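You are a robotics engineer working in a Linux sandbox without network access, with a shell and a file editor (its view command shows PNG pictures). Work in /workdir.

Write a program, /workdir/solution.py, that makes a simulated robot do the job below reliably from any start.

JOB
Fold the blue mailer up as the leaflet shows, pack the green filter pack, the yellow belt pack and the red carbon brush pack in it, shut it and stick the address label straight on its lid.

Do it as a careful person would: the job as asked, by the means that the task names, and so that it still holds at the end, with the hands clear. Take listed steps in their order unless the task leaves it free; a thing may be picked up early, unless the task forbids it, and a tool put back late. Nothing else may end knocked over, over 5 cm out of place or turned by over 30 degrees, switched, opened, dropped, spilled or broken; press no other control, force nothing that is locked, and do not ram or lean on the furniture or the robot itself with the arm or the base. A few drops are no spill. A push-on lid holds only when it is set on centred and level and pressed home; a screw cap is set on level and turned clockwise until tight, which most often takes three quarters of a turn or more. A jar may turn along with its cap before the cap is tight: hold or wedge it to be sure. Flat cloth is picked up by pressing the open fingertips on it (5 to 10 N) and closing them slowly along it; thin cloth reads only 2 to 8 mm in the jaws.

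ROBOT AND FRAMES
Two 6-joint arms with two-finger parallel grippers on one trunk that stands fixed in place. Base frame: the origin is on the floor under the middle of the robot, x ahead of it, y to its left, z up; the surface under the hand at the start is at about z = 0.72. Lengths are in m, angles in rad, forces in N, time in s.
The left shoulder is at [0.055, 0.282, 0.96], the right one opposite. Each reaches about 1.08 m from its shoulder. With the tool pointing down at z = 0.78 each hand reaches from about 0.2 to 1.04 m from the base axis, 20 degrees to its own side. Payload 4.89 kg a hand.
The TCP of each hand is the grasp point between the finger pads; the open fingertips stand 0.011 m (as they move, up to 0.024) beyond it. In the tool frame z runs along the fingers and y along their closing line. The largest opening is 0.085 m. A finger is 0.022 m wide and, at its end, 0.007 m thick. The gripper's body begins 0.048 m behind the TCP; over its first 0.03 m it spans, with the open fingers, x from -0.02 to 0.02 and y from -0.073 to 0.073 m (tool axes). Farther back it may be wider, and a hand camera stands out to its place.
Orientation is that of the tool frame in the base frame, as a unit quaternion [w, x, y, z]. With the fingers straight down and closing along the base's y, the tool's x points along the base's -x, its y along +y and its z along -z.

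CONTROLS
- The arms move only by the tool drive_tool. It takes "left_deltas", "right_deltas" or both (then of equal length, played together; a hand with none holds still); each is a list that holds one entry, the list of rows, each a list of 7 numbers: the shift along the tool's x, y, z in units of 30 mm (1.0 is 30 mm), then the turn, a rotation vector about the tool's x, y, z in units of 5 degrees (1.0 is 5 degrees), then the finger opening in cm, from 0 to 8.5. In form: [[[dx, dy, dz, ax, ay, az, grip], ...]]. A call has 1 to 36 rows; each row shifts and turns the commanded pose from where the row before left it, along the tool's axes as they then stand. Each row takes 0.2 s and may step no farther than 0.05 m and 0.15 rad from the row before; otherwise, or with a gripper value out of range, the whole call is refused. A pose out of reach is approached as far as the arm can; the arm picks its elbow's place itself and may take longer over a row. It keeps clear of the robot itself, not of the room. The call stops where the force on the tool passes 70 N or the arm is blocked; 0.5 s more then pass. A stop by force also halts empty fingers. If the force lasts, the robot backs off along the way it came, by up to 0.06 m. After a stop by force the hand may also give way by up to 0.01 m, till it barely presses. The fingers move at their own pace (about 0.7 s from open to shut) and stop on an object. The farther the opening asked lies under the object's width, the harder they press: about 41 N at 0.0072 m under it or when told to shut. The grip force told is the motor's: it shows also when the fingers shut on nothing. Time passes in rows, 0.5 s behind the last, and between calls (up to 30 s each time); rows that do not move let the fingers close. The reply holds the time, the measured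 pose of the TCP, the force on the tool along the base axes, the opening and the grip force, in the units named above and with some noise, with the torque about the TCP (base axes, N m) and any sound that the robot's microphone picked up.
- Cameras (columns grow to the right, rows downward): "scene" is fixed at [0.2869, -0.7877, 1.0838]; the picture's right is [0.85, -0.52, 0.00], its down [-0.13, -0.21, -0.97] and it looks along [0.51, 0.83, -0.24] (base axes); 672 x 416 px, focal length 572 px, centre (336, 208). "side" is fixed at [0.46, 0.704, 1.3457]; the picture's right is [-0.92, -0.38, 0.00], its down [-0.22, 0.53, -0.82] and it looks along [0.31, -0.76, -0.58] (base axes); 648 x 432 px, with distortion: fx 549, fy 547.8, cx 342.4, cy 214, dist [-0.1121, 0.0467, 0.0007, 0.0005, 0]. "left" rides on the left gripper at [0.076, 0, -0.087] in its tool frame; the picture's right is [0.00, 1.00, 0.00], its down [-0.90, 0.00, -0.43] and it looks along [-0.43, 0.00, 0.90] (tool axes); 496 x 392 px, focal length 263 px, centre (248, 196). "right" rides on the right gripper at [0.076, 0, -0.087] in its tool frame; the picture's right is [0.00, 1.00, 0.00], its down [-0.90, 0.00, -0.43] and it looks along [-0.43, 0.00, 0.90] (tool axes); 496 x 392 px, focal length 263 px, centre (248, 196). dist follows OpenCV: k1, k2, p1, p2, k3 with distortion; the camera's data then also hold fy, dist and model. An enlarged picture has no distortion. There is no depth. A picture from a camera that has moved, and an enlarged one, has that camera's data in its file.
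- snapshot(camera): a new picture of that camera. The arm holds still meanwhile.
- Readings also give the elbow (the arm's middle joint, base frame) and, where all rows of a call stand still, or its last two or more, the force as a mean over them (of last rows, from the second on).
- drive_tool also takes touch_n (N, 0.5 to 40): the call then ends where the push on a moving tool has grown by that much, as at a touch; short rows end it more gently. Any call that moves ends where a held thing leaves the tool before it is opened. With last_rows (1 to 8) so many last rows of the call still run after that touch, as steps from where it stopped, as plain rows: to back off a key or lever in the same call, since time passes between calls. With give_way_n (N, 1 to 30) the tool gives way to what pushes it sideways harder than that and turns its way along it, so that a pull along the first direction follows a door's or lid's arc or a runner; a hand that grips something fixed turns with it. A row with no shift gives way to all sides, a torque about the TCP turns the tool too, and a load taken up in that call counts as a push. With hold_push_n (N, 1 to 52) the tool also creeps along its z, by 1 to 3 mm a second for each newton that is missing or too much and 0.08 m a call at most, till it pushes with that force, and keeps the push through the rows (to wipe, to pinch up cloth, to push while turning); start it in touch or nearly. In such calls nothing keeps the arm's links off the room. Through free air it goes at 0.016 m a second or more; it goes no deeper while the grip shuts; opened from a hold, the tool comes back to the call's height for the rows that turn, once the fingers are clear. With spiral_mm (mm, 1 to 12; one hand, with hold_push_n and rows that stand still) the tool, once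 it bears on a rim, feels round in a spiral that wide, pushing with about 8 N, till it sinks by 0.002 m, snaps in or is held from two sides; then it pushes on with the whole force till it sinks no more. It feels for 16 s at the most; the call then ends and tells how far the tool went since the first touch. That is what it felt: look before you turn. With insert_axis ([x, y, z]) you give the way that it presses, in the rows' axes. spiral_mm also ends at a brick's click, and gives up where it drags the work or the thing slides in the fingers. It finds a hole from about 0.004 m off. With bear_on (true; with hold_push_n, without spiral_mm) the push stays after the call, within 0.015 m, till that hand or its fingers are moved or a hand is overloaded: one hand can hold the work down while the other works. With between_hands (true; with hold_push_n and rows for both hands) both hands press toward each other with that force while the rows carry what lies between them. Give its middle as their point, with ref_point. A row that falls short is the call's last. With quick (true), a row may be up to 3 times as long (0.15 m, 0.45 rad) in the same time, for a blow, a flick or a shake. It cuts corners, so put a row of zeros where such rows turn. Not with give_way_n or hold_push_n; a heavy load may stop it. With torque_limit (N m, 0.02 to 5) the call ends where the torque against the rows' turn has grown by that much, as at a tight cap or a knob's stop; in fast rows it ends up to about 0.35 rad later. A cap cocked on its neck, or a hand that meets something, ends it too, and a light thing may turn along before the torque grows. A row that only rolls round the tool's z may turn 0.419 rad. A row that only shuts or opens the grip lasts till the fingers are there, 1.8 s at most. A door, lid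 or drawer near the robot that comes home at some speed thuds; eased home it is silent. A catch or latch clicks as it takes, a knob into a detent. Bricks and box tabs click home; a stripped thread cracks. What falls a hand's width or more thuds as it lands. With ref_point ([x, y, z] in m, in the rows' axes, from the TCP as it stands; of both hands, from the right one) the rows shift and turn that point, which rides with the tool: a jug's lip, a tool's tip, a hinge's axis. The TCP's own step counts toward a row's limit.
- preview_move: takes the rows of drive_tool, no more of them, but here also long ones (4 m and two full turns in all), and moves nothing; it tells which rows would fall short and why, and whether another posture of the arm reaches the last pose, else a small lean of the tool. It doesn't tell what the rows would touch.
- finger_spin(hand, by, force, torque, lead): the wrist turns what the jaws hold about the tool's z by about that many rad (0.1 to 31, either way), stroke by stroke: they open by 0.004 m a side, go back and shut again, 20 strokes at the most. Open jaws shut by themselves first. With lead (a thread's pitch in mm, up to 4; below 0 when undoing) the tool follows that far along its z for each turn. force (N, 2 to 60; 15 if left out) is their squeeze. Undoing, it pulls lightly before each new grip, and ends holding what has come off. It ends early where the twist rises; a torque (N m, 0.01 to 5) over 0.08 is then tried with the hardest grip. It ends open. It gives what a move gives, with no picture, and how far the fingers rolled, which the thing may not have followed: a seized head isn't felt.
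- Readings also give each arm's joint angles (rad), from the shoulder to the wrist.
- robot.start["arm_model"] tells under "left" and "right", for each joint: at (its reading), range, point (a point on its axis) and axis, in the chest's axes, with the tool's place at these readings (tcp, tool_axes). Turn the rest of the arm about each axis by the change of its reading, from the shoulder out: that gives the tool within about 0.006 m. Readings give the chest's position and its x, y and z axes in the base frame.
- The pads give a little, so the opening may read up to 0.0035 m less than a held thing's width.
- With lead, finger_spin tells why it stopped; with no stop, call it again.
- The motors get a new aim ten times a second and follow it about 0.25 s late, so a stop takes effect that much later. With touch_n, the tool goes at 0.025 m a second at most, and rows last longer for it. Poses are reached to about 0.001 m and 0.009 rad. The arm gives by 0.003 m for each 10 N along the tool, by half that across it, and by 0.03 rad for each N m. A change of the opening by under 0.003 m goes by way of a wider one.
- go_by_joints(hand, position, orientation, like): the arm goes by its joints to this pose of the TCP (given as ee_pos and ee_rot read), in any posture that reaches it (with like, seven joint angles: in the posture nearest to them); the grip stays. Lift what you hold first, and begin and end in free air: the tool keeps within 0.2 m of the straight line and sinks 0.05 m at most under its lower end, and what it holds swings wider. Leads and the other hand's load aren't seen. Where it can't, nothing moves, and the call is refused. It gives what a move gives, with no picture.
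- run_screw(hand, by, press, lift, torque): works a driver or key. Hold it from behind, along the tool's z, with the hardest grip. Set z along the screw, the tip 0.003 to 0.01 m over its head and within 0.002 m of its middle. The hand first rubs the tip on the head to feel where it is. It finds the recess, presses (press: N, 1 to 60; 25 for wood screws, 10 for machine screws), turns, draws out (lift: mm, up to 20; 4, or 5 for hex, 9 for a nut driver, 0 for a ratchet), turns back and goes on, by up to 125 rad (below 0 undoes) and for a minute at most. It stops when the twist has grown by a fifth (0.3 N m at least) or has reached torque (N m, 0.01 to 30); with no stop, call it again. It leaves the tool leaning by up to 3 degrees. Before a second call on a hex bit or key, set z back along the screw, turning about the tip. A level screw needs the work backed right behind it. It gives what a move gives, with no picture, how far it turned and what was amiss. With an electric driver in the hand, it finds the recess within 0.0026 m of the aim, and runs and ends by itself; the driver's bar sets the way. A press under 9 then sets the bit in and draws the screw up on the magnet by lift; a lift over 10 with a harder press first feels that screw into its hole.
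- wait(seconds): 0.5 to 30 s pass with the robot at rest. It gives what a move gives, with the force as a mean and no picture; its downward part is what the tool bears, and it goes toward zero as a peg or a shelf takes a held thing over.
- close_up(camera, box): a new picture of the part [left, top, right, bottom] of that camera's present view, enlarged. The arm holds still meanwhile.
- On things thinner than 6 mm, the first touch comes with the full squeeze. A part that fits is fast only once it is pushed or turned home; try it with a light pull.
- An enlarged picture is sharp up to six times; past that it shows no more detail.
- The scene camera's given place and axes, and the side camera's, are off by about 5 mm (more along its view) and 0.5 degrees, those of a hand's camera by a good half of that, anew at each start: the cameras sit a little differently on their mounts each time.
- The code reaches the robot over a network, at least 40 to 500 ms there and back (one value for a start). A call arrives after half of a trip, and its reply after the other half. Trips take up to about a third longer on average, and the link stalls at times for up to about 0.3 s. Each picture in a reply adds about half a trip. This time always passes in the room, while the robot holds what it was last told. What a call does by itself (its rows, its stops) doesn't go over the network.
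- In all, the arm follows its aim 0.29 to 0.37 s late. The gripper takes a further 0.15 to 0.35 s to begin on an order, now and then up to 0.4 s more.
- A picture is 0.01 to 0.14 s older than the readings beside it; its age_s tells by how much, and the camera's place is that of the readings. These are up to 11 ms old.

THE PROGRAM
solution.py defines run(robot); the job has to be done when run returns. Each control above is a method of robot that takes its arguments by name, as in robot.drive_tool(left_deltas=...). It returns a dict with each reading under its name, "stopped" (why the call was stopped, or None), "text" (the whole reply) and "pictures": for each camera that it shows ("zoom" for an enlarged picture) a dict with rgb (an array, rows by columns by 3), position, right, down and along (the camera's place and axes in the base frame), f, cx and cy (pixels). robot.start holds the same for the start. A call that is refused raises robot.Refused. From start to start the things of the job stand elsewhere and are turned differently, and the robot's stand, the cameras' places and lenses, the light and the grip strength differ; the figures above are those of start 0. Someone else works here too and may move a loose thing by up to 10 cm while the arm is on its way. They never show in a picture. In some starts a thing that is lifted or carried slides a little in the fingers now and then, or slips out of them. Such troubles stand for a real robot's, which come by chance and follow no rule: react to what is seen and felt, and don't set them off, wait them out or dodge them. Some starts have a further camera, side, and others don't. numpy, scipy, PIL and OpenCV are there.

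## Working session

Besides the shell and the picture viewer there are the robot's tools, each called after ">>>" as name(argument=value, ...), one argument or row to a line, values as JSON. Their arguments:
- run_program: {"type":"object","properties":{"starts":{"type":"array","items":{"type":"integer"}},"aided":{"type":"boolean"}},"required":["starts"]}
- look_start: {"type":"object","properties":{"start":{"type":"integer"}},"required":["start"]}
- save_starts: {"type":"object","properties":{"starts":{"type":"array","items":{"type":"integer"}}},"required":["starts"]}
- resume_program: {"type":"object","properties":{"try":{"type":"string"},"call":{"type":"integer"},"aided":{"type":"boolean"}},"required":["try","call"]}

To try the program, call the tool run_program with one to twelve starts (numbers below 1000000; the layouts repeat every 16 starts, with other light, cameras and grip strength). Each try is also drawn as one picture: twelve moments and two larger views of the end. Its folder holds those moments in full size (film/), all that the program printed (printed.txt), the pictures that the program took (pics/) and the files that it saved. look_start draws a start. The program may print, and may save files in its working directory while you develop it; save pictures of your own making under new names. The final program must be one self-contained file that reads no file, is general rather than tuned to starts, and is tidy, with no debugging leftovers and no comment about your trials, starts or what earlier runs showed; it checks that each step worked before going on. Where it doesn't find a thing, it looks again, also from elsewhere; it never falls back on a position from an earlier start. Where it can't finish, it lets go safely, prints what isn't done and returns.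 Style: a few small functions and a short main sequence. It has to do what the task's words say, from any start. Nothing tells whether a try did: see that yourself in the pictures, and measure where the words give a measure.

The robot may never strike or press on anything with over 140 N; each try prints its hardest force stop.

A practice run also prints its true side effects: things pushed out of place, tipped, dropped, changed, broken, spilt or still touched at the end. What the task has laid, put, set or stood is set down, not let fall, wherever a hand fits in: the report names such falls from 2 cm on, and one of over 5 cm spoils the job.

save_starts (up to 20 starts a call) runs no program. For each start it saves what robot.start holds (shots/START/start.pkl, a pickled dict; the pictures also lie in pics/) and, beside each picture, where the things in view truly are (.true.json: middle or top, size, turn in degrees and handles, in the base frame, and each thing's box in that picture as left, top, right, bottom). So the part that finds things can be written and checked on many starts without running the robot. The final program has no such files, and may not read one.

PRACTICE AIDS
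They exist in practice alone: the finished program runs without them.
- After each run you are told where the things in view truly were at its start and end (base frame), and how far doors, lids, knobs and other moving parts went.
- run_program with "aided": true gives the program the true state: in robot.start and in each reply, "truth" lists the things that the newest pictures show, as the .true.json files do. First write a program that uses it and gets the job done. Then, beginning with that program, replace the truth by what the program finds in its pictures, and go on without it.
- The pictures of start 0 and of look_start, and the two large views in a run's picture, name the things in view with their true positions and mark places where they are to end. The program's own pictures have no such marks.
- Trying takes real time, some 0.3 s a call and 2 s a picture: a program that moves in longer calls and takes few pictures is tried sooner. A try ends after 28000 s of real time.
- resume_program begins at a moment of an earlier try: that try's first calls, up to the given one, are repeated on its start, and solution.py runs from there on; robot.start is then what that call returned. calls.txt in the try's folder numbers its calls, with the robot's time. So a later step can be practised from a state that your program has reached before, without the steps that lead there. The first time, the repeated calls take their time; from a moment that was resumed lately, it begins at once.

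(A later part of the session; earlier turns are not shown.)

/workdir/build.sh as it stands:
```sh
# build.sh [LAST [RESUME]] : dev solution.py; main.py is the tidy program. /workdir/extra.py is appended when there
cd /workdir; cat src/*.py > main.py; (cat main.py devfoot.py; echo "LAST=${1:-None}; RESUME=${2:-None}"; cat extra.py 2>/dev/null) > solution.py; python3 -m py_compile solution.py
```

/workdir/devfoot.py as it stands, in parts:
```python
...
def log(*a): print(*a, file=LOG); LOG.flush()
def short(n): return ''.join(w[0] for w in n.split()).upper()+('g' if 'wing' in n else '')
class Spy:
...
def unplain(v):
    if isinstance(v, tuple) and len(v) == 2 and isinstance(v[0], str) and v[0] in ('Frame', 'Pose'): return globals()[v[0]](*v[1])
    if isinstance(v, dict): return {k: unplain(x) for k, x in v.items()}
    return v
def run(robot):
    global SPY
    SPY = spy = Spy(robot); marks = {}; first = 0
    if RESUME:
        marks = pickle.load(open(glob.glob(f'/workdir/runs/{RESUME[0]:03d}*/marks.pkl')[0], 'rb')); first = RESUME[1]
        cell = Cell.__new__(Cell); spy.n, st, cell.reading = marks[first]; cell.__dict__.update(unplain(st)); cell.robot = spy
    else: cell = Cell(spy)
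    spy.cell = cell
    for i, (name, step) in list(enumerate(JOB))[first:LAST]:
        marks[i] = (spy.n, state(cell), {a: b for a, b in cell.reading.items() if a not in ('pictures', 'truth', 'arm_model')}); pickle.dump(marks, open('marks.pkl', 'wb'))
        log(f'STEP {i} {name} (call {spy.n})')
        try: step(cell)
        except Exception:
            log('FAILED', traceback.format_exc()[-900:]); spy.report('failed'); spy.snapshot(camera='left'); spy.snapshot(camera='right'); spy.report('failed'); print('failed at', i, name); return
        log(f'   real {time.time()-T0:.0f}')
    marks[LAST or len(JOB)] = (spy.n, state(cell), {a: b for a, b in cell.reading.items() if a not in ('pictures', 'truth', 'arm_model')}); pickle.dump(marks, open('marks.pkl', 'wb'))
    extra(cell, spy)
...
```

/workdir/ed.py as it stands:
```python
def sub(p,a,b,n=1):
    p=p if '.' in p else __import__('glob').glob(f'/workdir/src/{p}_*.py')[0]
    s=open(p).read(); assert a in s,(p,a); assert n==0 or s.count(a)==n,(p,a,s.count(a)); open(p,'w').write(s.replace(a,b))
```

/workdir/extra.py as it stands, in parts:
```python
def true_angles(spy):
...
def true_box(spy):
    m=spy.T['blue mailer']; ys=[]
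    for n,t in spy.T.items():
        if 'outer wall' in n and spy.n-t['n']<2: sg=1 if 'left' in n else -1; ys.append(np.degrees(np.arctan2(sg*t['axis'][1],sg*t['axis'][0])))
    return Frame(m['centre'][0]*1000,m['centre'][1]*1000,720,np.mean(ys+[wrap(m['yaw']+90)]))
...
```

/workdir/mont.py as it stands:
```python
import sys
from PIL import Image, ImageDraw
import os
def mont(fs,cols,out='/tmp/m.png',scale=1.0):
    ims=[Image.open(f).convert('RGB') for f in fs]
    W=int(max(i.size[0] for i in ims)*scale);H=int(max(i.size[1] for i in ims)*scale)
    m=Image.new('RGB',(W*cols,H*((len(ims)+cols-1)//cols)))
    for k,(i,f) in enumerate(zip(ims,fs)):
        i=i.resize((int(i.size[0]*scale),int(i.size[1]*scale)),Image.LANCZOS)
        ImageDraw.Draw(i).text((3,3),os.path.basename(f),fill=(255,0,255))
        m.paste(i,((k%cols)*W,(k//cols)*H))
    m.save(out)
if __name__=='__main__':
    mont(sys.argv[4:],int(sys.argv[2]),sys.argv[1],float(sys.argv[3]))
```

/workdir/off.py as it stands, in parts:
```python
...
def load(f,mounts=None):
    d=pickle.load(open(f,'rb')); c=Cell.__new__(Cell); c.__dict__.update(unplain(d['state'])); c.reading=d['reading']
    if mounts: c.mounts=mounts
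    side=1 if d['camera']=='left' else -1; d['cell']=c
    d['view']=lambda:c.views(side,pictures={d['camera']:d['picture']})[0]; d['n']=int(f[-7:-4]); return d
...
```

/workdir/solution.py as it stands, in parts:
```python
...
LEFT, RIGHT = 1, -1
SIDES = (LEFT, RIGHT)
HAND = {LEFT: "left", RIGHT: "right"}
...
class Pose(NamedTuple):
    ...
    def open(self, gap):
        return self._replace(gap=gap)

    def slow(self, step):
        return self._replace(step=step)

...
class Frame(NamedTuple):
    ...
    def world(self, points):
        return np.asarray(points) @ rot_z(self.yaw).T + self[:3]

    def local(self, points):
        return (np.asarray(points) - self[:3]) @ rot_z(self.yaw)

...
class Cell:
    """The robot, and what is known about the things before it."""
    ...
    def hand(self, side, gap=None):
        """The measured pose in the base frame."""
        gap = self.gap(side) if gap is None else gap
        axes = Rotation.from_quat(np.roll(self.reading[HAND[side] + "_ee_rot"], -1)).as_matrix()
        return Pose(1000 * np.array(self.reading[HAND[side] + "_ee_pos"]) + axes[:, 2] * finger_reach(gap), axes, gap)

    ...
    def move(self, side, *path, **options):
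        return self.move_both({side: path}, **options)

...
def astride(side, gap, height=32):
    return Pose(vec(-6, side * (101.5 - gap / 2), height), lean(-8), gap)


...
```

>>> run_program(
  starts=[2,6,11,14],
  aided=true,
)

```text
start 2: the program ran to its end; ended at 322 s after 122 calls; force stops 0; side effects: none; picture: runs/057_start2/film.png
truly, at the start (base frame, m): blue mailer middle [0.745, 0.058, 0.721], turned -127.0 degrees; green filter pack middle [0.79, 0.37, 0.729], turned 119.0 degrees; blue mailer inside top [0.748, 0.055, 0.723], turned -127.0 degrees; yellow belt pack middle [0.92, 0.256, 0.728], turned 121.0 degrees; red carbon brush pack middle [1.009, 0.125, 0.729], turned -59.0 degrees; address label middle [0.83, -0.299, 0.795], turned -95.0 degrees; blue mailer right inner wall middle [0.625, -0.101, 0.721], turned to 0.0 degrees (shut 90.0, open 0.0); blue mailer left front ear middle [0.75, 0.202, 0.721], turned to -0.0 degrees (shut 90.0, open 0.0); blue mailer right wall top middle [0.646, -0.074, 0.721], turned to 0.0 degrees (shut 90.0, open 0.0); blue mailer right outer wall middle [0.667, -0.046, 0.721], turned to -0.0 degrees (shut 90.0, open 0.0); blue mailer right back ear middle [0.74, -0.087, 0.721], turned to 0.0 degrees (shut 90.0, open 0.0); blue mailer front wall middle [0.677, 0.109, 0.721], turned to 0.0 degrees (shut 90.0, open 0.0); blue mailer right lid wing middle [0.813, -0.132, 0.721], turned to 0.0 degrees (shut 90.0, open 0.0); blue mailer right front ear middle [0.607, 0.013, 0.721], turned to -0.0 degrees (shut 90.0, open 0.0); blue mailer left outer wall middle [0.823, 0.161, 0.721], turned to -0.0 degrees (shut 90.0, open 0.0); blue mailer left wall top middle [0.844, 0.189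, 0.721], turned to 0.0 degrees (shut 90.0, open 0.0)
truly, at the end (base frame, m): blue mailer middle [0.697, 0.064, 0.721], turned -97.0 degrees; green filter pack middle [0.79, 0.37, 0.729], turned 119.0 degrees; blue mailer inside top [0.701, 0.064, 0.723], turned -97.0 degrees; yellow belt pack middle [0.92, 0.256, 0.728], turned 121.0 degrees; red carbon brush pack middle [1.009, 0.125, 0.729], turned -59.0 degrees; address label middle [0.83, -0.299, 0.795], turned -95.0 degrees; blue mailer left lid wing middle [0.782, 0.164, 0.835], turned to 0.0 degrees (shut 90.0, open 0.0); blue mailer right lid wing middle [0.753, -0.054, 0.835], turned to 0.4 degrees (shut 90.0, open 0.0); blue mailer right inner wall middle [0.683, -0.046, 0.792], turned to 44.4 degrees (shut 90.0, open 0.0); blue mailer left inner wall middle [0.712, 0.173, 0.791], turned to 52.2 degrees (shut 90.0, open 0.0); blue mailer left wall top middle [0.715, 0.201, 0.774], turned to 49.9 degrees (shut 90.0, open 0.0); blue mailer right wall top middle [0.679, -0.073, 0.773], turned to 54.9 degrees (shut 90.0, open 0.0); blue mailer tuck flap middle [0.779, 0.053, 0.914], turned to 0.8 degrees (shut 90.0, open 0.0); blue mailer left front ear middle [0.679, 0.163, 0.753], turned to 88.2 degrees (shut 90.0, open 0.0); blue mailer right front ear middle [0.654, -0.026, 0.753], turned to 89.9 degrees (shut 90.0, open 0.0); blue mailer left outer wall middle [0.713, 0.182, 0.746], turned to 50.4 degrees (shut 90.0, open 0.0)
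truly, parts that move: blue mailer right inner wall turns from 90 (shut) to 0 (open) degrees: 0 at the start, 0 to 80.7 on the way, 44.4 at the end; blue mailer left front ear turns from 90 (shut) to 0 (open) degrees: -0 at the start, -37.2 to 160.6 on the way, 88.2 at the end; blue mailer right wall top turns from 90 (shut) to 0 (open) degrees: 0 at the start, -0.4 to 99 on the way, 54.9 at the end; blue mailer right outer wall turns from 90 (shut) to 0 (open) degrees: -0 at the start, -0 to 90.3 on the way, 49.3 at the end; blue mailer right back ear turns from 90 (shut) to 0 (open) degrees: 0 at the start, -39.3 to 0 on the way, -28.2 at the end; blue mailer front wall turns from 90 (shut) to 0 (open) degrees: 0 at the start, 0 to 149.4 on the way, 87.4 at the end; blue mailer right lid wing turns from 90 (shut) to 0 (open) degrees: 0 at the start, 0 to 1.1 on the way, 0.4 at the end; blue mailer right front ear turns from 90 (shut) to 0 (open) degrees: -0 at the start, -37.2 to 163.6 on the way, 89.9 at the end

start 6: the program ran to its end; ended at 335 s after 124 calls; force stops 0; side effects: none; picture: runs/057_start6/film.png
truly, at the start (base frame, m): blue mailer middle [0.751, 0.047, 0.721], turned -128.0 degrees; green filter pack middle [0.637, 0.298, 0.729], turned 144.0 degrees; blue mailer inside top [0.754, 0.045, 0.723], turned -128.0 degrees; yellow belt pack middle [0.864, 0.362, 0.728], turned -3.0 degrees; red carbon brush pack middle [0.935, 0.282, 0.729], turned 52.0 degrees; address label middle [0.854, -0.286, 0.795], turned -69.0 degrees; blue mailer right inner wall middle [0.628, -0.11, 0.721], turned to 0.0 degrees (shut 90.0, open 0.0); blue mailer right wall top middle [0.649, -0.083, 0.721], turned to 0.0 degrees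 (shut 90.0, open 0.0); blue mailer right back ear middle [0.744, -0.098, 0.721], turned to 0.0 degrees (shut 90.0, open 0.0); blue mailer right outer wall middle [0.671, -0.055, 0.721], turned to -0.0 degrees (shut 90.0, open 0.0); blue mailer right lid wing middle [0.816, -0.143, 0.721], turned to 0.0 degrees (shut 90.0, open 0.0); blue mailer right front ear middle [0.612, 0.005, 0.721], turned to -0.0 degrees (shut 90.0, open 0.0); label feeder middle [0.899, -0.269, 0.757], turned -69.0 degrees; blue mailer back wall middle [0.818, -0.005, 0.721], turned to -0.0 degrees (shut 90.0, open 0.0); blue mailer lid middle [0.884, -0.057, 0.721], turned to -0.0 degrees (shut 90.0, open 0.0); blue mailer left front ear middle [0.758, 0.192, 0.721], turned to -0.0 degrees (shut 90.0, open 0.0)
truly, at the end (base frame, m): blue mailer middle [0.655, -0.003, 0.721], turned -89.0 degrees; green filter pack middle [0.637, 0.298, 0.729], turned 144.0 degrees; blue mailer inside top [0.659, -0.003, 0.723], turned -89.0 degrees; yellow belt pack middle [0.864, 0.362, 0.728], turned -3.0 degrees; red carbon brush pack middle [0.935, 0.282, 0.729], turned 52.0 degrees; address label middle [0.854, -0.286, 0.795], turned -69.0 degrees; blue mailer right inner wall middle [0.658, -0.156, 0.797], turned to -1.2 degrees (shut 90.0, open 0.0); blue mailer left lid wing middle [0.718, 0.108, 0.836], turned to 0.0 degrees (shut 90.0, open 0.0); blue mailer right lid wing middle [0.723, -0.112, 0.836], turned to 0.6 degrees (shut 90.0, open 0.0); blue mailer left wall top middle [0.652, 0.092, 0.785], turned to 87.2 degrees (shut 90.0, open 0.0); blue mailer tuck flap middle [0.728, -0.002, 0.915], turned to 1.1 degrees (shut 90.0, open 0.0); blue mailer right wall top middle [0.658, -0.152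, 0.763], turned to 48.6 degrees (shut 90.0, open 0.0); blue mailer left front ear middle [0.622, 0.091, 0.752], turned to 89.5 degrees (shut 90.0, open 0.0); blue mailer left outer wall middle [0.652, 0.095, 0.753], turned to 89.5 degrees (shut 90.0, open 0.0); blue mailer right front ear middle [0.627, -0.098, 0.752], turned to 92.3 degrees (shut 90.0, open 0.0); blue mailer left inner wall middle [0.653, 0.088, 0.754], turned to 92.1 degrees (shut 90.0, open 0.0)
truly, parts that move: blue mailer right inner wall turns from 90 (shut) to 0 (open) degrees: 0 at the start, -1.3 to 12.3 on the way, -1.2 at the end; blue mailer right wall top turns from 90 (shut) to 0 (open) degrees: 0 at the start, -0.4 to 105.2 on the way, 48.6 at the end; blue mailer right back ear turns from 90 (shut) to 0 (open) degrees: 0 at the start, -32.3 to 0 on the way, -23.9 at the end; blue mailer right outer wall turns from 90 (shut) to 0 (open) degrees: -0 at the start, -0.1 to 64.9 on the way, 37 at the end; blue mailer right lid wing turns from 90 (shut) to 0 (open) degrees: 0 at the start, 0 to 1.2 on the way, 0.6 at the end; blue mailer right front ear turns from 90 (shut) to 0 (open) degrees: -0 at the start, -51.9 to 170.1 on the way, 92.3 at the end; blue mailer back wall turns from 90 (shut) to 0 (open) degrees: -0 at the start, -0 to 149.3 on the way, 83.5 at the end; blue mailer lid turns from 90 (shut) to 0 (open) degrees: -0 at the start, -0.4 to 8.8 on the way, 1.2 at the end

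start 11: the program ran to its end; ended at 312 s after 120 calls; force stops 0; side effects: none; picture: runs/057_start11/film.png
truly, at the start (base frame, m): blue mailer middle [0.648, -0.106, 0.721], turned -77.0 degrees; green filter pack middle [0.462, 0.15, 0.729], turned 71.0 degrees; blue mailer inside top [0.652, -0.105, 0.723], turned -77.0 degrees; yellow belt pack middle [0.644, 0.342, 0.728], turned -124.0 degrees; red carbon brush pack middle [0.686, 0.23, 0.729], turned -66.0 degrees; address label middle [0.94, -0.314, 0.795], turned -49.0 degrees; blue mailer right inner wall middle [0.695, -0.3, 0.721], turned to 0.0 degrees (shut 90.0, open 0.0); blue mailer right wall top middle [0.687, -0.267, 0.721], turned to 0.0 degrees (shut 90.0, open 0.0); blue mailer right outer wall middle [0.679, -0.233, 0.721], turned to -0.0 degrees (shut 90.0, open 0.0); blue mailer right front ear middle [0.595, -0.241, 0.721], turned to -0.0 degrees (shut 90.0, open 0.0); blue mailer right back ear middle [0.757, -0.202, 0.721], turned to 0.0 degrees (shut 90.0, open 0.0); blue mailer left inner wall middle [0.602, 0.087, 0.721], turned to 0.0 degrees (shut 90.0, open 0.0); blue mailer right lid wing middle [0.838, -0.174, 0.721], turned to 0.0 degrees (shut 90.0, open 0.0); blue mailer left wall top middle [0.61, 0.054, 0.721], turned to 0.0 degrees (shut 90.0, open 0.0); blue mailer front wall middle [0.566, -0.126, 0.721], turned to 0.0 degrees (shut 90.0, open 0.0); blue mailer back wall middle [0.731, -0.086, 0.721], turned to -0.0 degrees (shut 90.0, open 0.0)
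truly, at the end (base frame, m): blue mailer middle [0.646, -0.186, 0.721], turned -49.0 degrees; green filter pack middle [0.462, 0.15, 0.729], turned 71.0 degrees; blue mailer inside top [0.649, -0.183, 0.723], turned -49.0 degrees; yellow belt pack middle [0.644, 0.342, 0.728], turned -124.0 degrees; red carbon brush pack middle [0.686, 0.23, 0.729], turned -66.0 degrees; address label middle [0.94, -0.314, 0.795], turned -49.0 degrees; blue mailer right lid wing middle [0.771, -0.223, 0.835], turned to 0.9 degrees (shut 90.0, open 0.0); blue mailer left lid wing middle [0.627, -0.057, 0.835], turned to 0.0 degrees (shut 90.0, open 0.0); blue mailer right inner wall middle [0.717, -0.267, 0.785], turned to 67.9 degrees (shut 90.0, open 0.0); blue mailer right wall top middle [0.737, -0.29, 0.774], turned to 46.1 degrees (shut 90.0, open 0.0); blue mailer tuck flap middle [0.707, -0.133, 0.914], turned to 1.1 degrees (shut 90.0, open 0.0); blue mailer left front ear middle [0.551, -0.128, 0.753], turned to 62.4 degrees (shut 90.0, open 0.0); blue mailer right front ear middle [0.685, -0.278, 0.753], turned to 89.2 degrees (shut 90.0, open 0.0); blue mailer right outer wall middle [0.724, -0.275, 0.746], turned to 50.4 degrees (shut 90.0, open 0.0); blue mailer left inner wall middle [0.518, -0.037, 0.736], turned to -1.0 degrees (shut 90.0, open 0.0); blue mailer right back ear middle [0.736, -0.236, 0.755], turned to 86.3 degrees (shut 90.0, open 0.0)
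truly, parts that move: blue mailer right inner wall turns from 90 (shut) to 0 (open) degrees: 0 at the start, 0 to 124 on the way, 67.9 at the end; blue mailer right wall top turns from 90 (shut) to 0 (open) degrees: 0 at the start, -0.3 to 88.7 on the way, 46.1 at the end; blue mailer right outer wall turns from 90 (shut) to 0 (open) degrees: -0 at the start, -0 to 90.4 on the way, 50.4 at the end; blue mailer right front ear turns from 90 (shut) to 0 (open) degrees: -0 at the start, -36.6 to 162.8 on the way, 89.2 at the end; blue mailer right back ear turns from 90 (shut) to 0 (open) degrees: 0 at the start, -32.7 to 154.7 on the way, 86.3 at the end; blue mailer left inner wall turns from 90 (shut) to 0 (open) degrees: 0 at the start, -1 to 8.2 on the way, -1 at the end; blue mailer right lid wing turns from 90 (shut) to 0 (open) degrees: 0 at the start, 0 to 1.2 on the way, 0.9 at the end; blue mailer left wall top turns from 90 (shut) to 0 (open) degrees: 0 at the start, 0 to 22.1 on the way, 22.1 at the end

start 14: the program ran to its end; ended at 364 s after 120 calls; force stops 0; side effects: none; picture: runs/057_start14/film.png
truly, at the start (base frame, m): blue mailer middle [0.732, 0.098, 0.721], turned -74.0 degrees; green filter pack middle [0.871, 0.426, 0.729], turned 87.0 degrees; blue mailer inside top [0.736, 0.099, 0.723], turned -74.0 degrees; yellow belt pack middle [0.669, 0.439, 0.728], turned -99.0 degrees; red carbon brush pack middle [0.819, 0.322, 0.729], turned 169.0 degrees; address label middle [0.771, -0.206, 0.795], turned -113.0 degrees; blue mailer right front ear middle [0.683, -0.038, 0.721], turned to -0.0 degrees (shut 90.0, open 0.0); blue mailer front wall middle [0.65, 0.076, 0.721], turned to 0.0 degrees (shut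 90.0, open 0.0); blue mailer right outer wall middle [0.767, -0.027, 0.721], turned to -0.0 degrees (shut 90.0, open 0.0); blue mailer right wall top middle [0.776, -0.06, 0.721], turned to 0.0 degrees (shut 90.0, open 0.0); blue mailer right inner wall middle [0.786, -0.093, 0.721], turned to 0.0 degrees (shut 90.0, open 0.0); blue mailer left inner wall middle [0.678, 0.29, 0.721], turned to 0.0 degrees (shut 90.0, open 0.0); label feeder middle [0.815, -0.225, 0.757], turned -113.0 degrees; blue mailer left wall top middle [0.688, 0.257, 0.721], turned to 0.0 degrees (shut 90.0, open 0.0); blue mailer left front ear middle [0.62, 0.19, 0.721], turned to -0.0 degrees (shut 90.0, open 0.0); blue mailer left outer wall middle [0.697, 0.224, 0.721], turned to -0.0 degrees (shut 90.0, open 0.0)
truly, at the end (base frame, m): blue mailer middle [0.627, 0.094, 0.721], turned -96.0 degrees; green filter pack middle [0.871, 0.426, 0.729], turned 87.0 degrees; blue mailer inside top [0.631, 0.094, 0.723], turned -96.0 degrees; yellow belt pack middle [0.669, 0.439, 0.728], turned -99.0 degrees; red carbon brush pack middle [0.819, 0.322, 0.729], turned 169.0 degrees; address label middle [0.771, -0.206, 0.795], turned -113.0 degrees; blue mailer right lid wing middle [0.682, -0.022, 0.836], turned to 0.5 degrees (shut 90.0, open 0.0); blue mailer left lid wing middle [0.704, 0.197, 0.836], turned to 0.0 degrees (shut 90.0, open 0.0); blue mailer right inner wall middle [0.616, -0.013, 0.784], turned to 65.9 degrees (shut 90.0, open 0.0); blue mailer right wall top middle [0.613, -0.043, 0.773], turned to 50.1 degrees (shut 90.0, open 0.0); blue mailer tuck flap middle [0.701, 0.087, 0.915], turned to 0.9 degrees (shut 90.0, open 0.0); blue mailer left front ear middle [0.604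, 0.203, 0.752], turned to 61.2 degrees (shut 90.0, open 0.0); blue mailer right front ear middle [0.587, 0.002, 0.752], turned to 88.4 degrees (shut 90.0, open 0.0); blue mailer right outer wall middle [0.615, -0.024, 0.746], turned to 50.3 degrees (shut 90.0, open 0.0); blue mailer left inner wall middle [0.646, 0.291, 0.731], turned to -1.3 degrees (shut 90.0, open 0.0); blue mailer left back ear middle [0.67, 0.187, 0.754], turned to 86.6 degrees (shut 90.0, open 0.0)
truly, parts that move: blue mailer right front ear turns from 90 (shut) to 0 (open) degrees: -0 at the start, -46.5 to 165.1 on the way, 88.4 at the end; blue mailer front wall turns from 90 (shut) to 0 (open) degrees: 0 at the start, 0 to 151.7 on the way, 89 at the end; blue mailer right outer wall turns from 90 (shut) to 0 (open) degrees: -0 at the start, -0 to 90.5 on the way, 50.3 at the end; blue mailer right wall top turns from 90 (shut) to 0 (open) degrees: 0 at the start, -0.3 to 90 on the way, 50.1 at the end; blue mailer right inner wall turns from 90 (shut) to 0 (open) degrees: 0 at the start, 0 to 122 on the way, 65.9 at the end; blue mailer left inner wall turns from 90 (shut) to 0 (open) degrees: 0 at the start, -1.3 to 8.8 on the way, -1.3 at the end; blue mailer left wall top turns from 90 (shut) to 0 (open) degrees: 0 at the start, 0 to 15.9 on the way, 15.9 at the end; blue mailer left front ear turns from 90 (shut) to 0 (open) degrees: -0 at the start, -46.5 to 172 on the way, 61.2 at the end
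```

```bash
cd /workdir; cat > sm.sh <<'E'
# sm.sh run [from-step]: short summary of a batch
for R in /workdir/runs/$1_*; do echo == $(basename $R); sed -n "/STEP ${2:-0} /,\$p" $R/log.txt | grep -E "STEP|measure |FAILED|Trouble|Error|heard|stopped|NOTE" | grep -v "left the tool" | sed -E 's/^STEP ([0-9]+) .*/S\1/; s/   measure / /; s/ z 7[12][0-9.]+//; s/ +/ /g' | cut -c1-${W:-230} | awk '/^S[0-9]/{printf "%s",$0; next}{print}'; done
E
chmod +x sm.sh; ./sm.sh 057 1
```

```text
== 057_start11
S1 0.92 moved [19. -4.5] -9.2 ERR [ 0.7 -0.2] -0.1 | 
 0.94 moved [13.8 -2.2] -5.4 ERR [ 0.3 -0.5] 0.3 | 
S2 0.85 moved [ 3.2 -1.4] 1.2 ERR [-0.3 -0.3] 0.1 F=88/86 LFE=-14/-15 RFE=-1/-15 | 
S3 0.82 moved [ 2.1 -4.8] -2.7 ERR [-0.7 0.4] 0.2 F=85/86 LFE=-14/-15 RFE=-14/-15 B=40/40 | 
S4 0.75 moved [-0.4 0. ] 0.0 ERR [-0.9 -0.4] 0.1 F=84/84 LFE=-15/-15 RFE=-15/-15 B=87/86 LBE=-13/-13 RBE=-14/-13 | 
S5 0.86 moved [ 0.5 -1.4] -0.4 ERR [-0.6 0.4] 0.5 F=86/86 LFE=85/90 RFE=-14/-15 B=73/72 LBE=87/88 RBE=-14/-99 | 
S6 0.87 moved [0.1 2. ] -0.5 ERR [-0.9 -0.2] -0.0 F=87/86 LFE=90/90 RFE=85/89 B=71/71 LBE=87/87 RBE=88/86 | 
S7 0.65 moved [-16. -76.1] 4.1 ERR [-2.9 2.2] -0.4 F=88/86 LFE=90/-99 RFE=89/89 B=82/82 LBE=87/-99 RBE=87/86 RO=56/51 RT=68/44 RI=90/68 | OVERRIDE
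S8 0.80 moved [ 0.7 -1.1] 0.0 ERR [-0.7 1.1] 0.2 F=85/86 LFE=90/62 RFE=89/89 B=82/81 LBE=86/-99 RBE=86/86 RO=52/50 RT=46/46 RI=67/68 LO=7/-99 LT=5/-99 LI=4/-1 | 
== 057_start14
S1 0.94 moved [ 23.8 -10.7] 7.4 ERR [ 0.1 -0.4] 0.0 | 
 0.94 moved [15.3 -2.8] 4.8 ERR [ 0. -0.5] 0.1 | 
S2 0.91 moved [ 1.4 -0.4] 0.5 ERR [-0.6 -1. ] -0.0 F=87/88 LFE=-18/-21 RFE=-18/-21 | 
S3 0.86 moved [ 4.3 -3.4] -2.5 ERR [-0.7 -0.3] -0.1 F=87/88 LFE=-20/-21 RFE=-20/-21 B=42/41 | 
S4 0.82 moved [-1.3 0.5] 0.2 ERR [-1.5 -1.1] 0.3 F=85/85 LFE=-20/-21 RFE=-21/-21 B=88/87 LBE=-15/-14 RBE=-16/-15 | 
S5 0.89 moved [ 1.5 -1.3] -0.1 ERR [-0.9 -0.6] 0.4 F=87/89 LFE=85/97 RFE=-19/-21 B=77/77 LBE=87/87 RBE=-16/-15 | 
S6 0.92 moved [-1.1 -0.2] -0.2 ERR [-0.8 -0.5] 0.6 F=90/89 LFE=97/97 RFE=85/92 B=84/84 LBE=88/87 RBE=-29/-99 | 
S7 0.62 moved [-13.8 -66.5] 2.5 ERR [-4.6 1.8] -1.2 F=88/88 LFE=97/-99 RFE=92/88 B=75/71 LBE=88/-99 RBE=-29/-24 RO=56/51 RT=67/50 RI=89/66 | OVERRIDE
S8 0.82 moved [1.2 1.5] -0.2 ERR [-1.2 -1.5] -0.3 F=85/89 LFE=97/61 RFE=88/88 B=84/83 LBE=89/87 RBE=-24/-99 RO=50/50 RT=51/50 RI=66/66 LO=1/-99 LT=-22/-99 LI=37/-1 | 
== 057_start2
S1 0.95 moved [22.1 -0.3] -10.2 ERR [ 0.2 -0.2] 0.1 | 
 0.96 moved [15.8 -0.8] -6.4 ERR [ 1.5 -0.2] 0.1 | 
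S2 0.87 moved [ 2.1 -0.6] 0.6 ERR [ 0.2 -0.1] 0.1 F=101/87 LFE=-17/-16 RFE=-1/-16 | 
S3 0.85 moved [ 3.5 -4.3] -2.9 ERR [-0.9 -0.7] 0.1 F=86/87 LFE=-15/-16 RFE=-15/-16 B=42/41 | 
S4 0.85 moved [-2.1 0.3] 0.3 ERR [ 0.1 -0.1] 0.5 F=85/85 LFE=-15/-16 RFE=-15/-16 B=87/86 LBE=-14/-13 RBE=-15/-13 | 
S5 0.88 moved [-0.5 -1.4] -0.3 ERR [-0.3 0.2] -0.2 F=86/87 LFE=85/88 RFE=-15/-16 B=75/74 LBE=88/89 RBE=-14/-99 | 
S6 0.91 moved [-1.7 0.1] -0.2 ERR [-0.5 -0.3] 0.0 F=87/88 LFE=88/88 RFE=85/90 B=83/82 LBE=90/89 RBE=-30/-99 | 
S7 0.74 moved [1.6 0. ] 0.1 ERR [-1.1 -0.1] -0.1 F=87/88 LFE=88/88 RFE=90/90 B=78/77 LBE=90/89 RBE=-27/-99 RO=50/50 RT=90/55 RI=90/45 | 
S8 0.84 moved [-2.5 1.5] 0.2 ERR [-0.8 -1. ] 0.5 F=85/88 LFE=88/88 RFE=90/90 B=81/-99 LBE=88/-99 RBE=-28/-99 RO=49/-99 RT=56/55 RI=44/44 LO=51/50 LT=68/50 LI=89/52 | 
== 057_start6
S1 0.94 moved [22.9 12.8] -10.2 ERR [1.5 0.2] 0.0 | 
 0.94 moved [14.7 4.1] -6.0 ERR [ 2.1 -0.3] -0.1 | 
S2 0.91 moved [ 2.5 -0.9] 0.7 ERR [ 1.2 -0.4] -0.0 F=83/89 LFE=-18/-24 RFE=-20/-24 | 
S3 0.84 moved [-0.9 -4.5] -2.1 ERR [0. 0.1] -0.2 F=88/89 LFE=-23/-24 RFE=-23/-24 B=40/39 | 
S4 0.91 moved [-1.1 0.6] 0.2 ERR [ 0.1 -0.6] 0.4 F=87/87 LFE=-24/-24 RFE=-23/-24 B=87/86 LBE=-14/-13 RBE=-15/-13 | 
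S5 0.92 moved [-0.2 -1. ] 0.1 ERR [ 0.4 -0.5] 0.3 F=89/89 LFE=85/92 RFE=-23/-24 B=74/74 LBE=87/87 RBE=-14/-99 | 
S6 0.95 moved [1.1 0.2] 0.1 ERR [ 0.3 -0.7] 0.2 F=90/89 LFE=92/92 RFE=85/94 B=80/80 LBE=87/87 RBE=-26/-99 | 
S7 0.85 moved [5.8 5.1] 2.2 ERR [ 0.4 -0.7] 0.1 F=90/87 LFE=92/92 RFE=94/92 B=75/76 LBE=87/86 RBE=-23/-99 RO=50/37 RT=-14/48 RI=55/-1 | 
S8#117 t=323 run>fold_side:855 L[-4.7 95.5 30.5] F[-5.2 -1.7 26. ] g9.6 heard: click, click
 0.90 moved [-0.3 0.8] 0.3 ERR [0.7 0.4] -0.2 F=89/90 LFE=92/90 RFE=92/92 B=84/-99 LBE=86/-99 RBE=-24/-99 RO=38/-99 RT=48/49 RI=-1/-1 LO=89/90 LT=90/87 LI=90/92 | 
```

```bash
cd /workdir && sed -n '/STEP 7/,/STEP 8/p' runs/057_start11/log.txt | grep "^#" | cut -c1-170; echo; sed -n '/STEP 8/,$p' runs/057_start6/log.txt | grep "^#" | cut -c1-170; echo;  sed -n '/STEP 8/,$p' runs/057_start2/log.txt | grep "^#" | cut -c1-170 | tail -8; ls runs/057_start11/film; grep -n "" runs/057_start11/calls.txt | sed -n '92,106p' | tr '\n' ' '
```

```text
#88 t=219 fold_side>grip_wall:713 L[-53.5  48.7  34.4] F[ 0.5 -0.3 -0.3] g2.7
#89 t=225 fold_side>right_back_wall:819 R[  -1.2 -190.8  249.5] F[ 0.1 -1.1 -0.5] g0.0
#90 t=227 run>fold_side:847 R[ -94.8 -210.1   95.4] F[ 0.2 -0.1  0.2] g0.0
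#91 t=229 fold_side>tilt:726 L[-53.5  55.5  41.8] F[-0.5  0.6  2. ] g2.7
#92 t=232 run>fold_side:849 R[ -39.5 -210.3   14.9] F[ 0.3 -0.2 -0.3] g0.0
#93 t=234 fold_side>tilt:726 L[-53.4  48.8  34.6] F[ 0.3 -0.2  2.7] g3.3
#94 t=242 run>fold_side:851 R[ -6.  -77.2  67.2] F[-0.8  0.1  1.6] g50.5
#95 t=245 run>fold_side:854 R[ -5.8 -84.1  31.9] F[ 0.7 -1.4  0.3] g30.6 stopped in row 14 (right hand): the held thing left the tool; the commanded pose is now the measu
#96 t=249 run>fold_side:854 R[ -5.5 -91.9  31.5] F[-4.6 16.1 30.6] g18.0
#97 t=251 run>fold_side:855 L[-54.2  47.9  34.1] F[ 0.4 -5.8 -2.1] g2.9 R[ -5.5 -92.   31.6] F[-5.3 13.9 30.1] g18.0
#98 t=254 run>fold_side:857 L[-53.5  48.2  37.9] F[0.7 0.3 7.9] g3.3 R[ -6.6 -92.5  78.4] F[-0.6 -0.9 -4.5] g10.4
#99 t=256 run>fold_side:858 R[ -5.6 -93.1  58. ] F[-0.8 -0.9  6.6] g10.4
#100 t=257 run>fold_side:859 L[-53.3  40.1  43.1] F[ -0.2 -22.2  10.1] g3.5 R[ -16.2 -122.9  126.2] F[  0.3  22.3 -11. ] g10.5
#101 t=259 fold_side>release_wall:720 L[-53.9  66.2 103.3] F[ 0.3 -0.6 -0.4] g34.5
#102 t=262 measure>look_round:536 L[-39.9 184.5 255.4] F[-0.5  0.3  0.6] g85.0 R[ -40.3 -184.6  254.8] F[0.1 0.3 0. ] g85.0

#109 t=290 fold_side>grip_wall:713 R[-54.4 -50.4  33.7] F[ 0.1 -0.8  0.4] g2.6
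#110 t=296 fold_side>right_back_wall:819 L[  0.2 192.2 248. ] F[-0.8  0.   0.6] g0.0
#111 t=298 run>fold_side:847 L[-95.6 212.2  94.7] F[-0.2 -0.6  1.1] g0.0
#112 t=301 fold_side>tilt:726 R[-52.8 -56.5  41.4] F[ 0.8 -0.6 -0.4] g2.6
#113 t=303 run>fold_side:849 L[-39.4 211.5  15. ] F[-0.1  0.3  0.4] g0.0
#114 t=305 fold_side>tilt:726 R[-53.1 -49.6  34.8] F[0.5 0.1 0.7] g3.4
#115 t=313 run>fold_side:851 L[-6.1 78.4 67.7] F[-0.5  0.7  1.4] g49.7
#116 t=320 run>fold_side:854 L[-5.  93.2 32.2] F[-5.  -7.9 28.9] g15.8
#117 t=323 run>fold_side:855 L[-4.7 95.5 30.5] F[-5.2 -1.7 26. ] g9.6 heard: click, click
#118 t=326 run>fold_side:857 L[-5.8 94.  81.1] F[0.7 0.4 0.3] g0.0
#119 t=328 run>fold_side:858 L[-5.5 93.4 67.3] F[-5.4  0.8 23.9] g0.0
#120 t=330 run>fold_side:859 L[-15.1 133.7 133.7] F[-0.6 -0.4  0.1] g0.0
#121 t=332 fold_side>release_wall:720 R[-54.3 -67.3 104.4] F[0.7 0.1 0.3] g35.1
#122 t=335 measure>look_round:536 L[-39.7 184.9 255.7] F[-0.2  0.5  0.7] g85.0 R[ -39.5 -184.7  255.7] F[0.  0.  0.5] g85.0

#113 t=304 run>fold_side:854 L[-3.6 87.  31.6] F[-0.   2.9  0.6] g25.8 stopped in row 16 (left hand): the held thing left the tool; the commanded pose is now the measured
#114 t=308 run>fold_side:854 L[-6.8 93.2 32.1] F[-9.3 -6.5 29.7] g16.1
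#115 t=310 run>fold_side:855 L[-6.6 93.4 32.1] F[-6.2 -3.2 27. ] g15.1
#116 t=312 run>fold_side:857 L[-7.4 92.5 80.6] F[ 0.1 -0.6  0.5] g0.0
#117 t=315 run>fold_side:858 L[-6.7 91.4 68.3] F[-8.7 -1.2 24.4] g0.0
#118 t=316 run>fold_side:859 L[-16.5 132.1 135.4] F[-0.3 -0.9  0.5] g0.0
#119 t=318 fold_side>release_wall:720 R[-56.7 -68.2 104.3] F[-0.1  0.1 -0.7] g34.8
#120 t=322 measure>look_round:536 L[-41.  182.5 255.9] F[ 0.6 -0.2  0. ] g84.9 R[ -40.8 -184.8  255.9] F[ 0.1  0.9 -0.2] g85.0
00_0s.png
01_28s.png
02_47s.png
03_71s.png
04_91s.png
05_117s.png
06_133s.png
07_160s.png
08_197s.png
09_232s.png
10_275s.png
11_312s.png
92:92 231.7 s drive_tool 93:93 233.6 s drive_tool 94:94 241.5 s drive_tool 95:95 244.7 s drive_tool 96:96 248.8 s drive_tool 97:97 250.6 s drive_tool 98:98 253.5 s drive_tool 99:99 255.9 s drive_tool 100:100 257.2 s drive_tool 101:101 259.1 s drive_tool 102:102 262.4 s drive_tool 103:103 262.5 s snapshot 104:104 262.6 s snapshot 105:105 269.1 s drive_tool 106:106 275.4 s drive_tool 
```

```bash
cd /workdir
python3 - <<'E'
from ed import sub
sub('devfoot.py',"glob.glob(f'/workdir/runs/{RESUME[0]:03d}*/marks.pkl')[0]","f'/workdir/runs/{RESUME[0]}/marks.pkl'")
E
cat >> extra.py <<'E'
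def midstep(robot,run_,step,gaps):
    global SPY
    SPY=spy=Spy(robot); marks=pickle.load(open(f'/workdir/runs/{run_}/marks.pkl','rb'))
    cell=Cell.__new__(Cell); _,st,_=marks[step]; cell.__dict__.update(unplain(st)); cell.robot=spy; cell.reading=robot.start; spy.cell=cell
    cell.aim={s:cell.hand(s,g) for s,g in zip(SIDES,gaps)}; return cell
def peek(cell,tag='',p=(0,-90,45),half=80,cams=('scene',),keys=None):
    import json
    for cam in cams:
        if cam in HAND.values(): SPY.snapshot(camera=cam); continue
        c=CAMS[cam]; P=cell.box.world(p)/1000-c['position']; z=P@c['along']; u=c['cx']+c['f']*(P@c['right'])/z; v=c['cy']+c['f']*(P@c['down'])/z; k=c['f']*half/1000/z
        SPY.close_up(camera=cam,box=[int(max(0,u-k*1.3)),int(max(0,v-k)),int(min(c['W'],u+k*1.3)),int(min(c['H'],v+k))])
    A=true_angles(SPY); b=true_box(SPY)
    log(f'     PEEK {tag} box {cell.box.local(b[:3])[:2]} {b.yaw-cell.box.yaw:.1f}',*[f'{short(k)}={v:.0f}' for k,v in sorted(A.items()) if abs(v)>3 and (not keys or any(x in k for x in keys))])
def cams_of(run_):
    import json; from PIL import Image
    global CAMS; CAMS={}
    for n in ('scene','side'):
        for f in glob.glob(f'/workdir/runs/{run_}/pics/000_{n}.json'):
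            c=json.load(open(f)); c={k:np.array(v) if isinstance(v,list) else v for k,v in c.items()}; c['W'],c['H']=Image.open(f[:-4]+'png').size; CAMS[n]=c
E
cat runs/057_start11/pics/000_scene.json | head -c 600; ls runs/057_start11/pics | head -8
cat > exp.py <<'E'
def run(robot):
    R='057_start11'; cell=midstep(robot,R,7,(0,50)); cams_of(R); side=RIGHT
    P=lambda t:peek(cell,t,cams=('scene','right'))
    P('rolled')
    cell.move(side, astride(side,50,35).slow(7),rest=1); P('astride')
    for g in (40,30,24,18,12):
        cell.move(side,*[astride(side,g,35)]*2,rest=2); P(g)
    cell.move(side,astride(side,12,35).open(0),rest=4); P('shut')
    for k in range(2): cell.move(side,astride(side,12,35).open(0),rest=15); P('wait')
    cell.move(side,astride(side,12,41).open(0).slow(2),rest=5); P('up')
    cell.move(side,astride(side,12,35).open(0).slow(2),rest=5); P('down')
E
./build.sh; cat exp.py >> solution.py
```

```text
{"position": [1.0366, -0.9651, 1.0487], "right": [0.9369, 0.3497, 0.0], "down": [0.0637, -0.1708, -0.9832], "along": [-0.3439, 0.9212, -0.1823], "f": 571.5, "cx": 336.0, "cy": 208.0, "age_s": 0.104}000_left.json
000_left.png
000_right.json
000_right.png
000_scene.json
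000_scene.png
000_side.json
000_side.png
```

>>> resume_program(
  try="057_start11",
  call=94,
  aided=true,
)

```text
start 11: the program ran to its end; ended at 270 s after 36 calls; force stops 0; side effects: spares mailer front is still touched; spares mailer right side is still touched; spares mailer right inner is still touched; picture: runs/058_start11/film.png
truly, at the start (base frame, m): blue mailer middle [0.648, -0.106, 0.721], turned -77.0 degrees; green filter pack middle [0.462, 0.15, 0.729], turned 71.0 degrees; blue mailer inside top [0.652, -0.105, 0.723], turned -77.0 degrees; yellow belt pack middle [0.644, 0.342, 0.728], turned -124.0 degrees; red carbon brush pack middle [0.686, 0.23, 0.729], turned -66.0 degrees; address label middle [0.94, -0.314, 0.795], turned -49.0 degrees; blue mailer right inner wall middle [0.695, -0.3, 0.721], turned to 0.0 degrees (shut 90.0, open 0.0); blue mailer right wall top middle [0.687, -0.267, 0.721], turned to 0.0 degrees (shut 90.0, open 0.0); blue mailer right outer wall middle [0.679, -0.233, 0.721], turned to -0.0 degrees (shut 90.0, open 0.0); blue mailer right front ear middle [0.595, -0.241, 0.721], turned to -0.0 degrees (shut 90.0, open 0.0); blue mailer right back ear middle [0.757, -0.202, 0.721], turned to 0.0 degrees (shut 90.0, open 0.0); blue mailer left inner wall middle [0.602, 0.087, 0.721], turned to 0.0 degrees (shut 90.0, open 0.0); blue mailer right lid wing middle [0.838, -0.174, 0.721], turned to 0.0 degrees (shut 90.0, open 0.0); blue mailer left wall top middle [0.61, 0.054, 0.721], turned to 0.0 degrees (shut 90.0, open 0.0); blue mailer front wall middle [0.566, -0.126, 0.721], turned to 0.0 degrees (shut 90.0, open 0.0); blue mailer back wall middle [0.731, -0.086, 0.721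], turned to -0.0 degrees (shut 90.0, open 0.0)
truly, at the end (base frame, m): blue mailer middle [0.616, -0.116, 0.722], turned -53.0 degrees; green filter pack middle [0.462, 0.15, 0.729], turned 71.0 degrees; blue mailer inside top [0.62, -0.114, 0.723], turned -53.0 degrees; yellow belt pack middle [0.644, 0.342, 0.728], turned -124.0 degrees; red carbon brush pack middle [0.686, 0.23, 0.729], turned -66.0 degrees; address label middle [0.94, -0.314, 0.795], turned -49.0 degrees; blue mailer right wall top middle [0.673, -0.192, 0.786], turned to 71.2 degrees (shut 90.0, open 0.0); blue mailer right inner wall middle [0.671, -0.19, 0.756], turned to 108.9 degrees (shut 90.0, open 0.0); blue mailer right outer wall middle [0.675, -0.195, 0.753], turned to 89.9 degrees (shut 90.0, open 0.0); blue mailer right front ear middle [0.649, -0.21, 0.752], turned to 89.5 degrees (shut 90.0, open 0.0); blue mailer right back ear middle [0.7, -0.172, 0.754], turned to 89.5 degrees (shut 90.0, open 0.0); blue mailer left front ear middle [0.536, -0.058, 0.752], turned to 89.4 degrees (shut 90.0, open 0.0); blue mailer front wall middle [0.573, -0.148, 0.753], turned to 89.9 degrees (shut 90.0, open 0.0); blue mailer right lid wing middle [0.735, -0.165, 0.836], turned to 0.9 degrees (shut 90.0, open 0.0); blue mailer left back ear middle [0.586, -0.019, 0.754], turned to 87.4 degrees (shut 90.0, open 0.0); blue mailer left outer wall middle [0.539, -0.012, 0.722], turned to 0.6 degrees (shut 90.0, open 0.0)
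truly, parts that move: blue mailer right inner wall turns from 90 (shut) to 0 (open) degrees: 0 at the start, 0 to 109.6 on the way, 108.9 at the end; blue mailer right wall top turns from 90 (shut) to 0 (open) degrees: 0 at the start, -0.3 to 90.5 on the way, 71.2 at the end; blue mailer right outer wall turns from 90 (shut) to 0 (open) degrees: -0 at the start, -0 to 90 on the way, 89.9 at the end; blue mailer right front ear turns from 90 (shut) to 0 (open) degrees: -0 at the start, -36.6 to 162.8 on the way, 89.5 at the end; blue mailer right back ear turns from 90 (shut) to 0 (open) degrees: 0 at the start, -32.7 to 154.7 on the way, 89.5 at the end; blue mailer left inner wall turns from 90 (shut) to 0 (open) degrees: 0 at the start, 0 to 0 on the way, -0 at the end; blue mailer right lid wing turns from 90 (shut) to 0 (open) degrees: 0 at the start, 0 to 1.2 on the way, 0.9 at the end; blue mailer left wall top turns from 90 (shut) to 0 (open) degrees: 0 at the start, 0 to 0.8 on the way, 0.6 at the end
```

```bash
cd /workdir; cut -c1-170 runs/058_start11/log.txt | sed -E 's/ run>[a-z]+:[0-9]+//; s/ <module>>[a-z]+:[0-9]+//'; python3 mont.py /tmp/m.png 4 0.6 $(ls runs/058_start11/pics/*.png | tail -24 | sed -n '1p;2p;7p;8p;11p;12p;15p;16p')
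```

```text
     PEEK rolled box [-0.3  0.6] -0.1 B=82 F=90 LBE=87 LFE=89 RBE=90 RFE=90 RI=13 RO=90 RT=79
#3 t=244 R[ -6.2 -77.2  35.6] F[ 0.2 -0.   2.4] g50.7
     PEEK astride box [-0.9 -0.2] -0.1 B=83 F=90 LBE=87 LFE=89 RBE=90 RFE=90 RI=42 RO=90 RT=87
#6 t=245 R[ -6.3 -81.9  35.5] F[0.7 1.2 0.1] g41.0
     PEEK 40 box [-0.9 -0.2] -0.8 B=83 F=90 LBE=87 LFE=89 RBE=89 RFE=89 RI=47 RO=89 RT=89
#9 t=247 R[ -5.6 -86.5  34.9] F[0.5 1.6 0.4] g30.3
     PEEK 30 box [-0.9 -0.2] -0.7 B=83 F=90 LBE=87 LFE=89 RBE=89 RFE=89 RI=57 RO=88 RT=90
#12 t=249 R[ -5.9 -89.6  34.5] F[-0.2  3.2  0.4] g25.1
     PEEK 24 box [-0.1 -0.8] -0.7 B=83 F=90 LBE=87 LFE=89 RBE=89 RFE=89 RI=65 RO=89 RT=90
#15 t=251 L[-53.9  47.8  34.4] F[ 1.1 -7.1 -2.9] g3.2 R[ -6.7 -93.2  34.7] F[-2.   4.4  3.9] g18.4 stopped in row 4 (right hand): the held thing left th
#16 t=252 R[ -6.  -92.7  35. ] F[-0.7  1.9  0.5] g18.3
     PEEK 18 box [-0.9 -0.2] -0.7 B=83 F=90 LBE=87 LFE=89 RBE=89 RFE=89 RI=82 RO=89 RT=84
#19 t=254 L[-53.8  47.2  34.3] F[ 1.4 -7.1 -1.1] g3.6 R[ -5.9 -93.9  35.5] F[-0.6  6.3  1.3] g16.1
     PEEK 12 box [-0.7 -1.6] -0.7 B=83 F=90 LBE=87 LFE=89 RBE=89 RFE=89 RI=87 RO=89 RT=81
#22 t=257 R[ -5.9 -95.2  36.1] F[1.3 2.6 0.9] g9.6
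     PEEK shut box [-0.9 -0.2] -0.1 B=83 F=90 LBE=87 LFE=89 RBE=90 RFE=90 RI=109 RO=90 RT=71
#25 t=261 R[ -5.9 -95.2  36. ] F[1.3 3.3 2.5] g9.6
     PEEK wait box [-0.9 -0.2] -0.1 B=83 F=90 LBE=87 LFE=89 RBE=90 RFE=90 RI=109 RO=90 RT=71
#28 t=265 R[ -5.9 -95.2  36. ] F[1.3 2.2 2.3] g9.6
     PEEK wait box [-0.9 -0.2] -0.1 B=83 F=90 LBE=87 LFE=89 RBE=90 RFE=90 RI=109 RO=90 RT=71
#31 t=268 R[ -5.5 -95.7  40.2] F[ 0.3  1.9 -3.2] g9.6
     PEEK up box [-0.1 -0.8] -0.1 B=84 F=90 LBE=87 LFE=89 RBE=90 RFE=90 RI=110 RO=90 RT=70
#34 t=270 R[ -5.7 -95.4  35.9] F[0.6 4.6 1.6] g9.6
     PEEK down box [-0.9 -0.2] -0.1 B=83 F=90 LBE=87 LFE=89 RBE=90 RFE=90 RI=109 RO=90 RT=71
```

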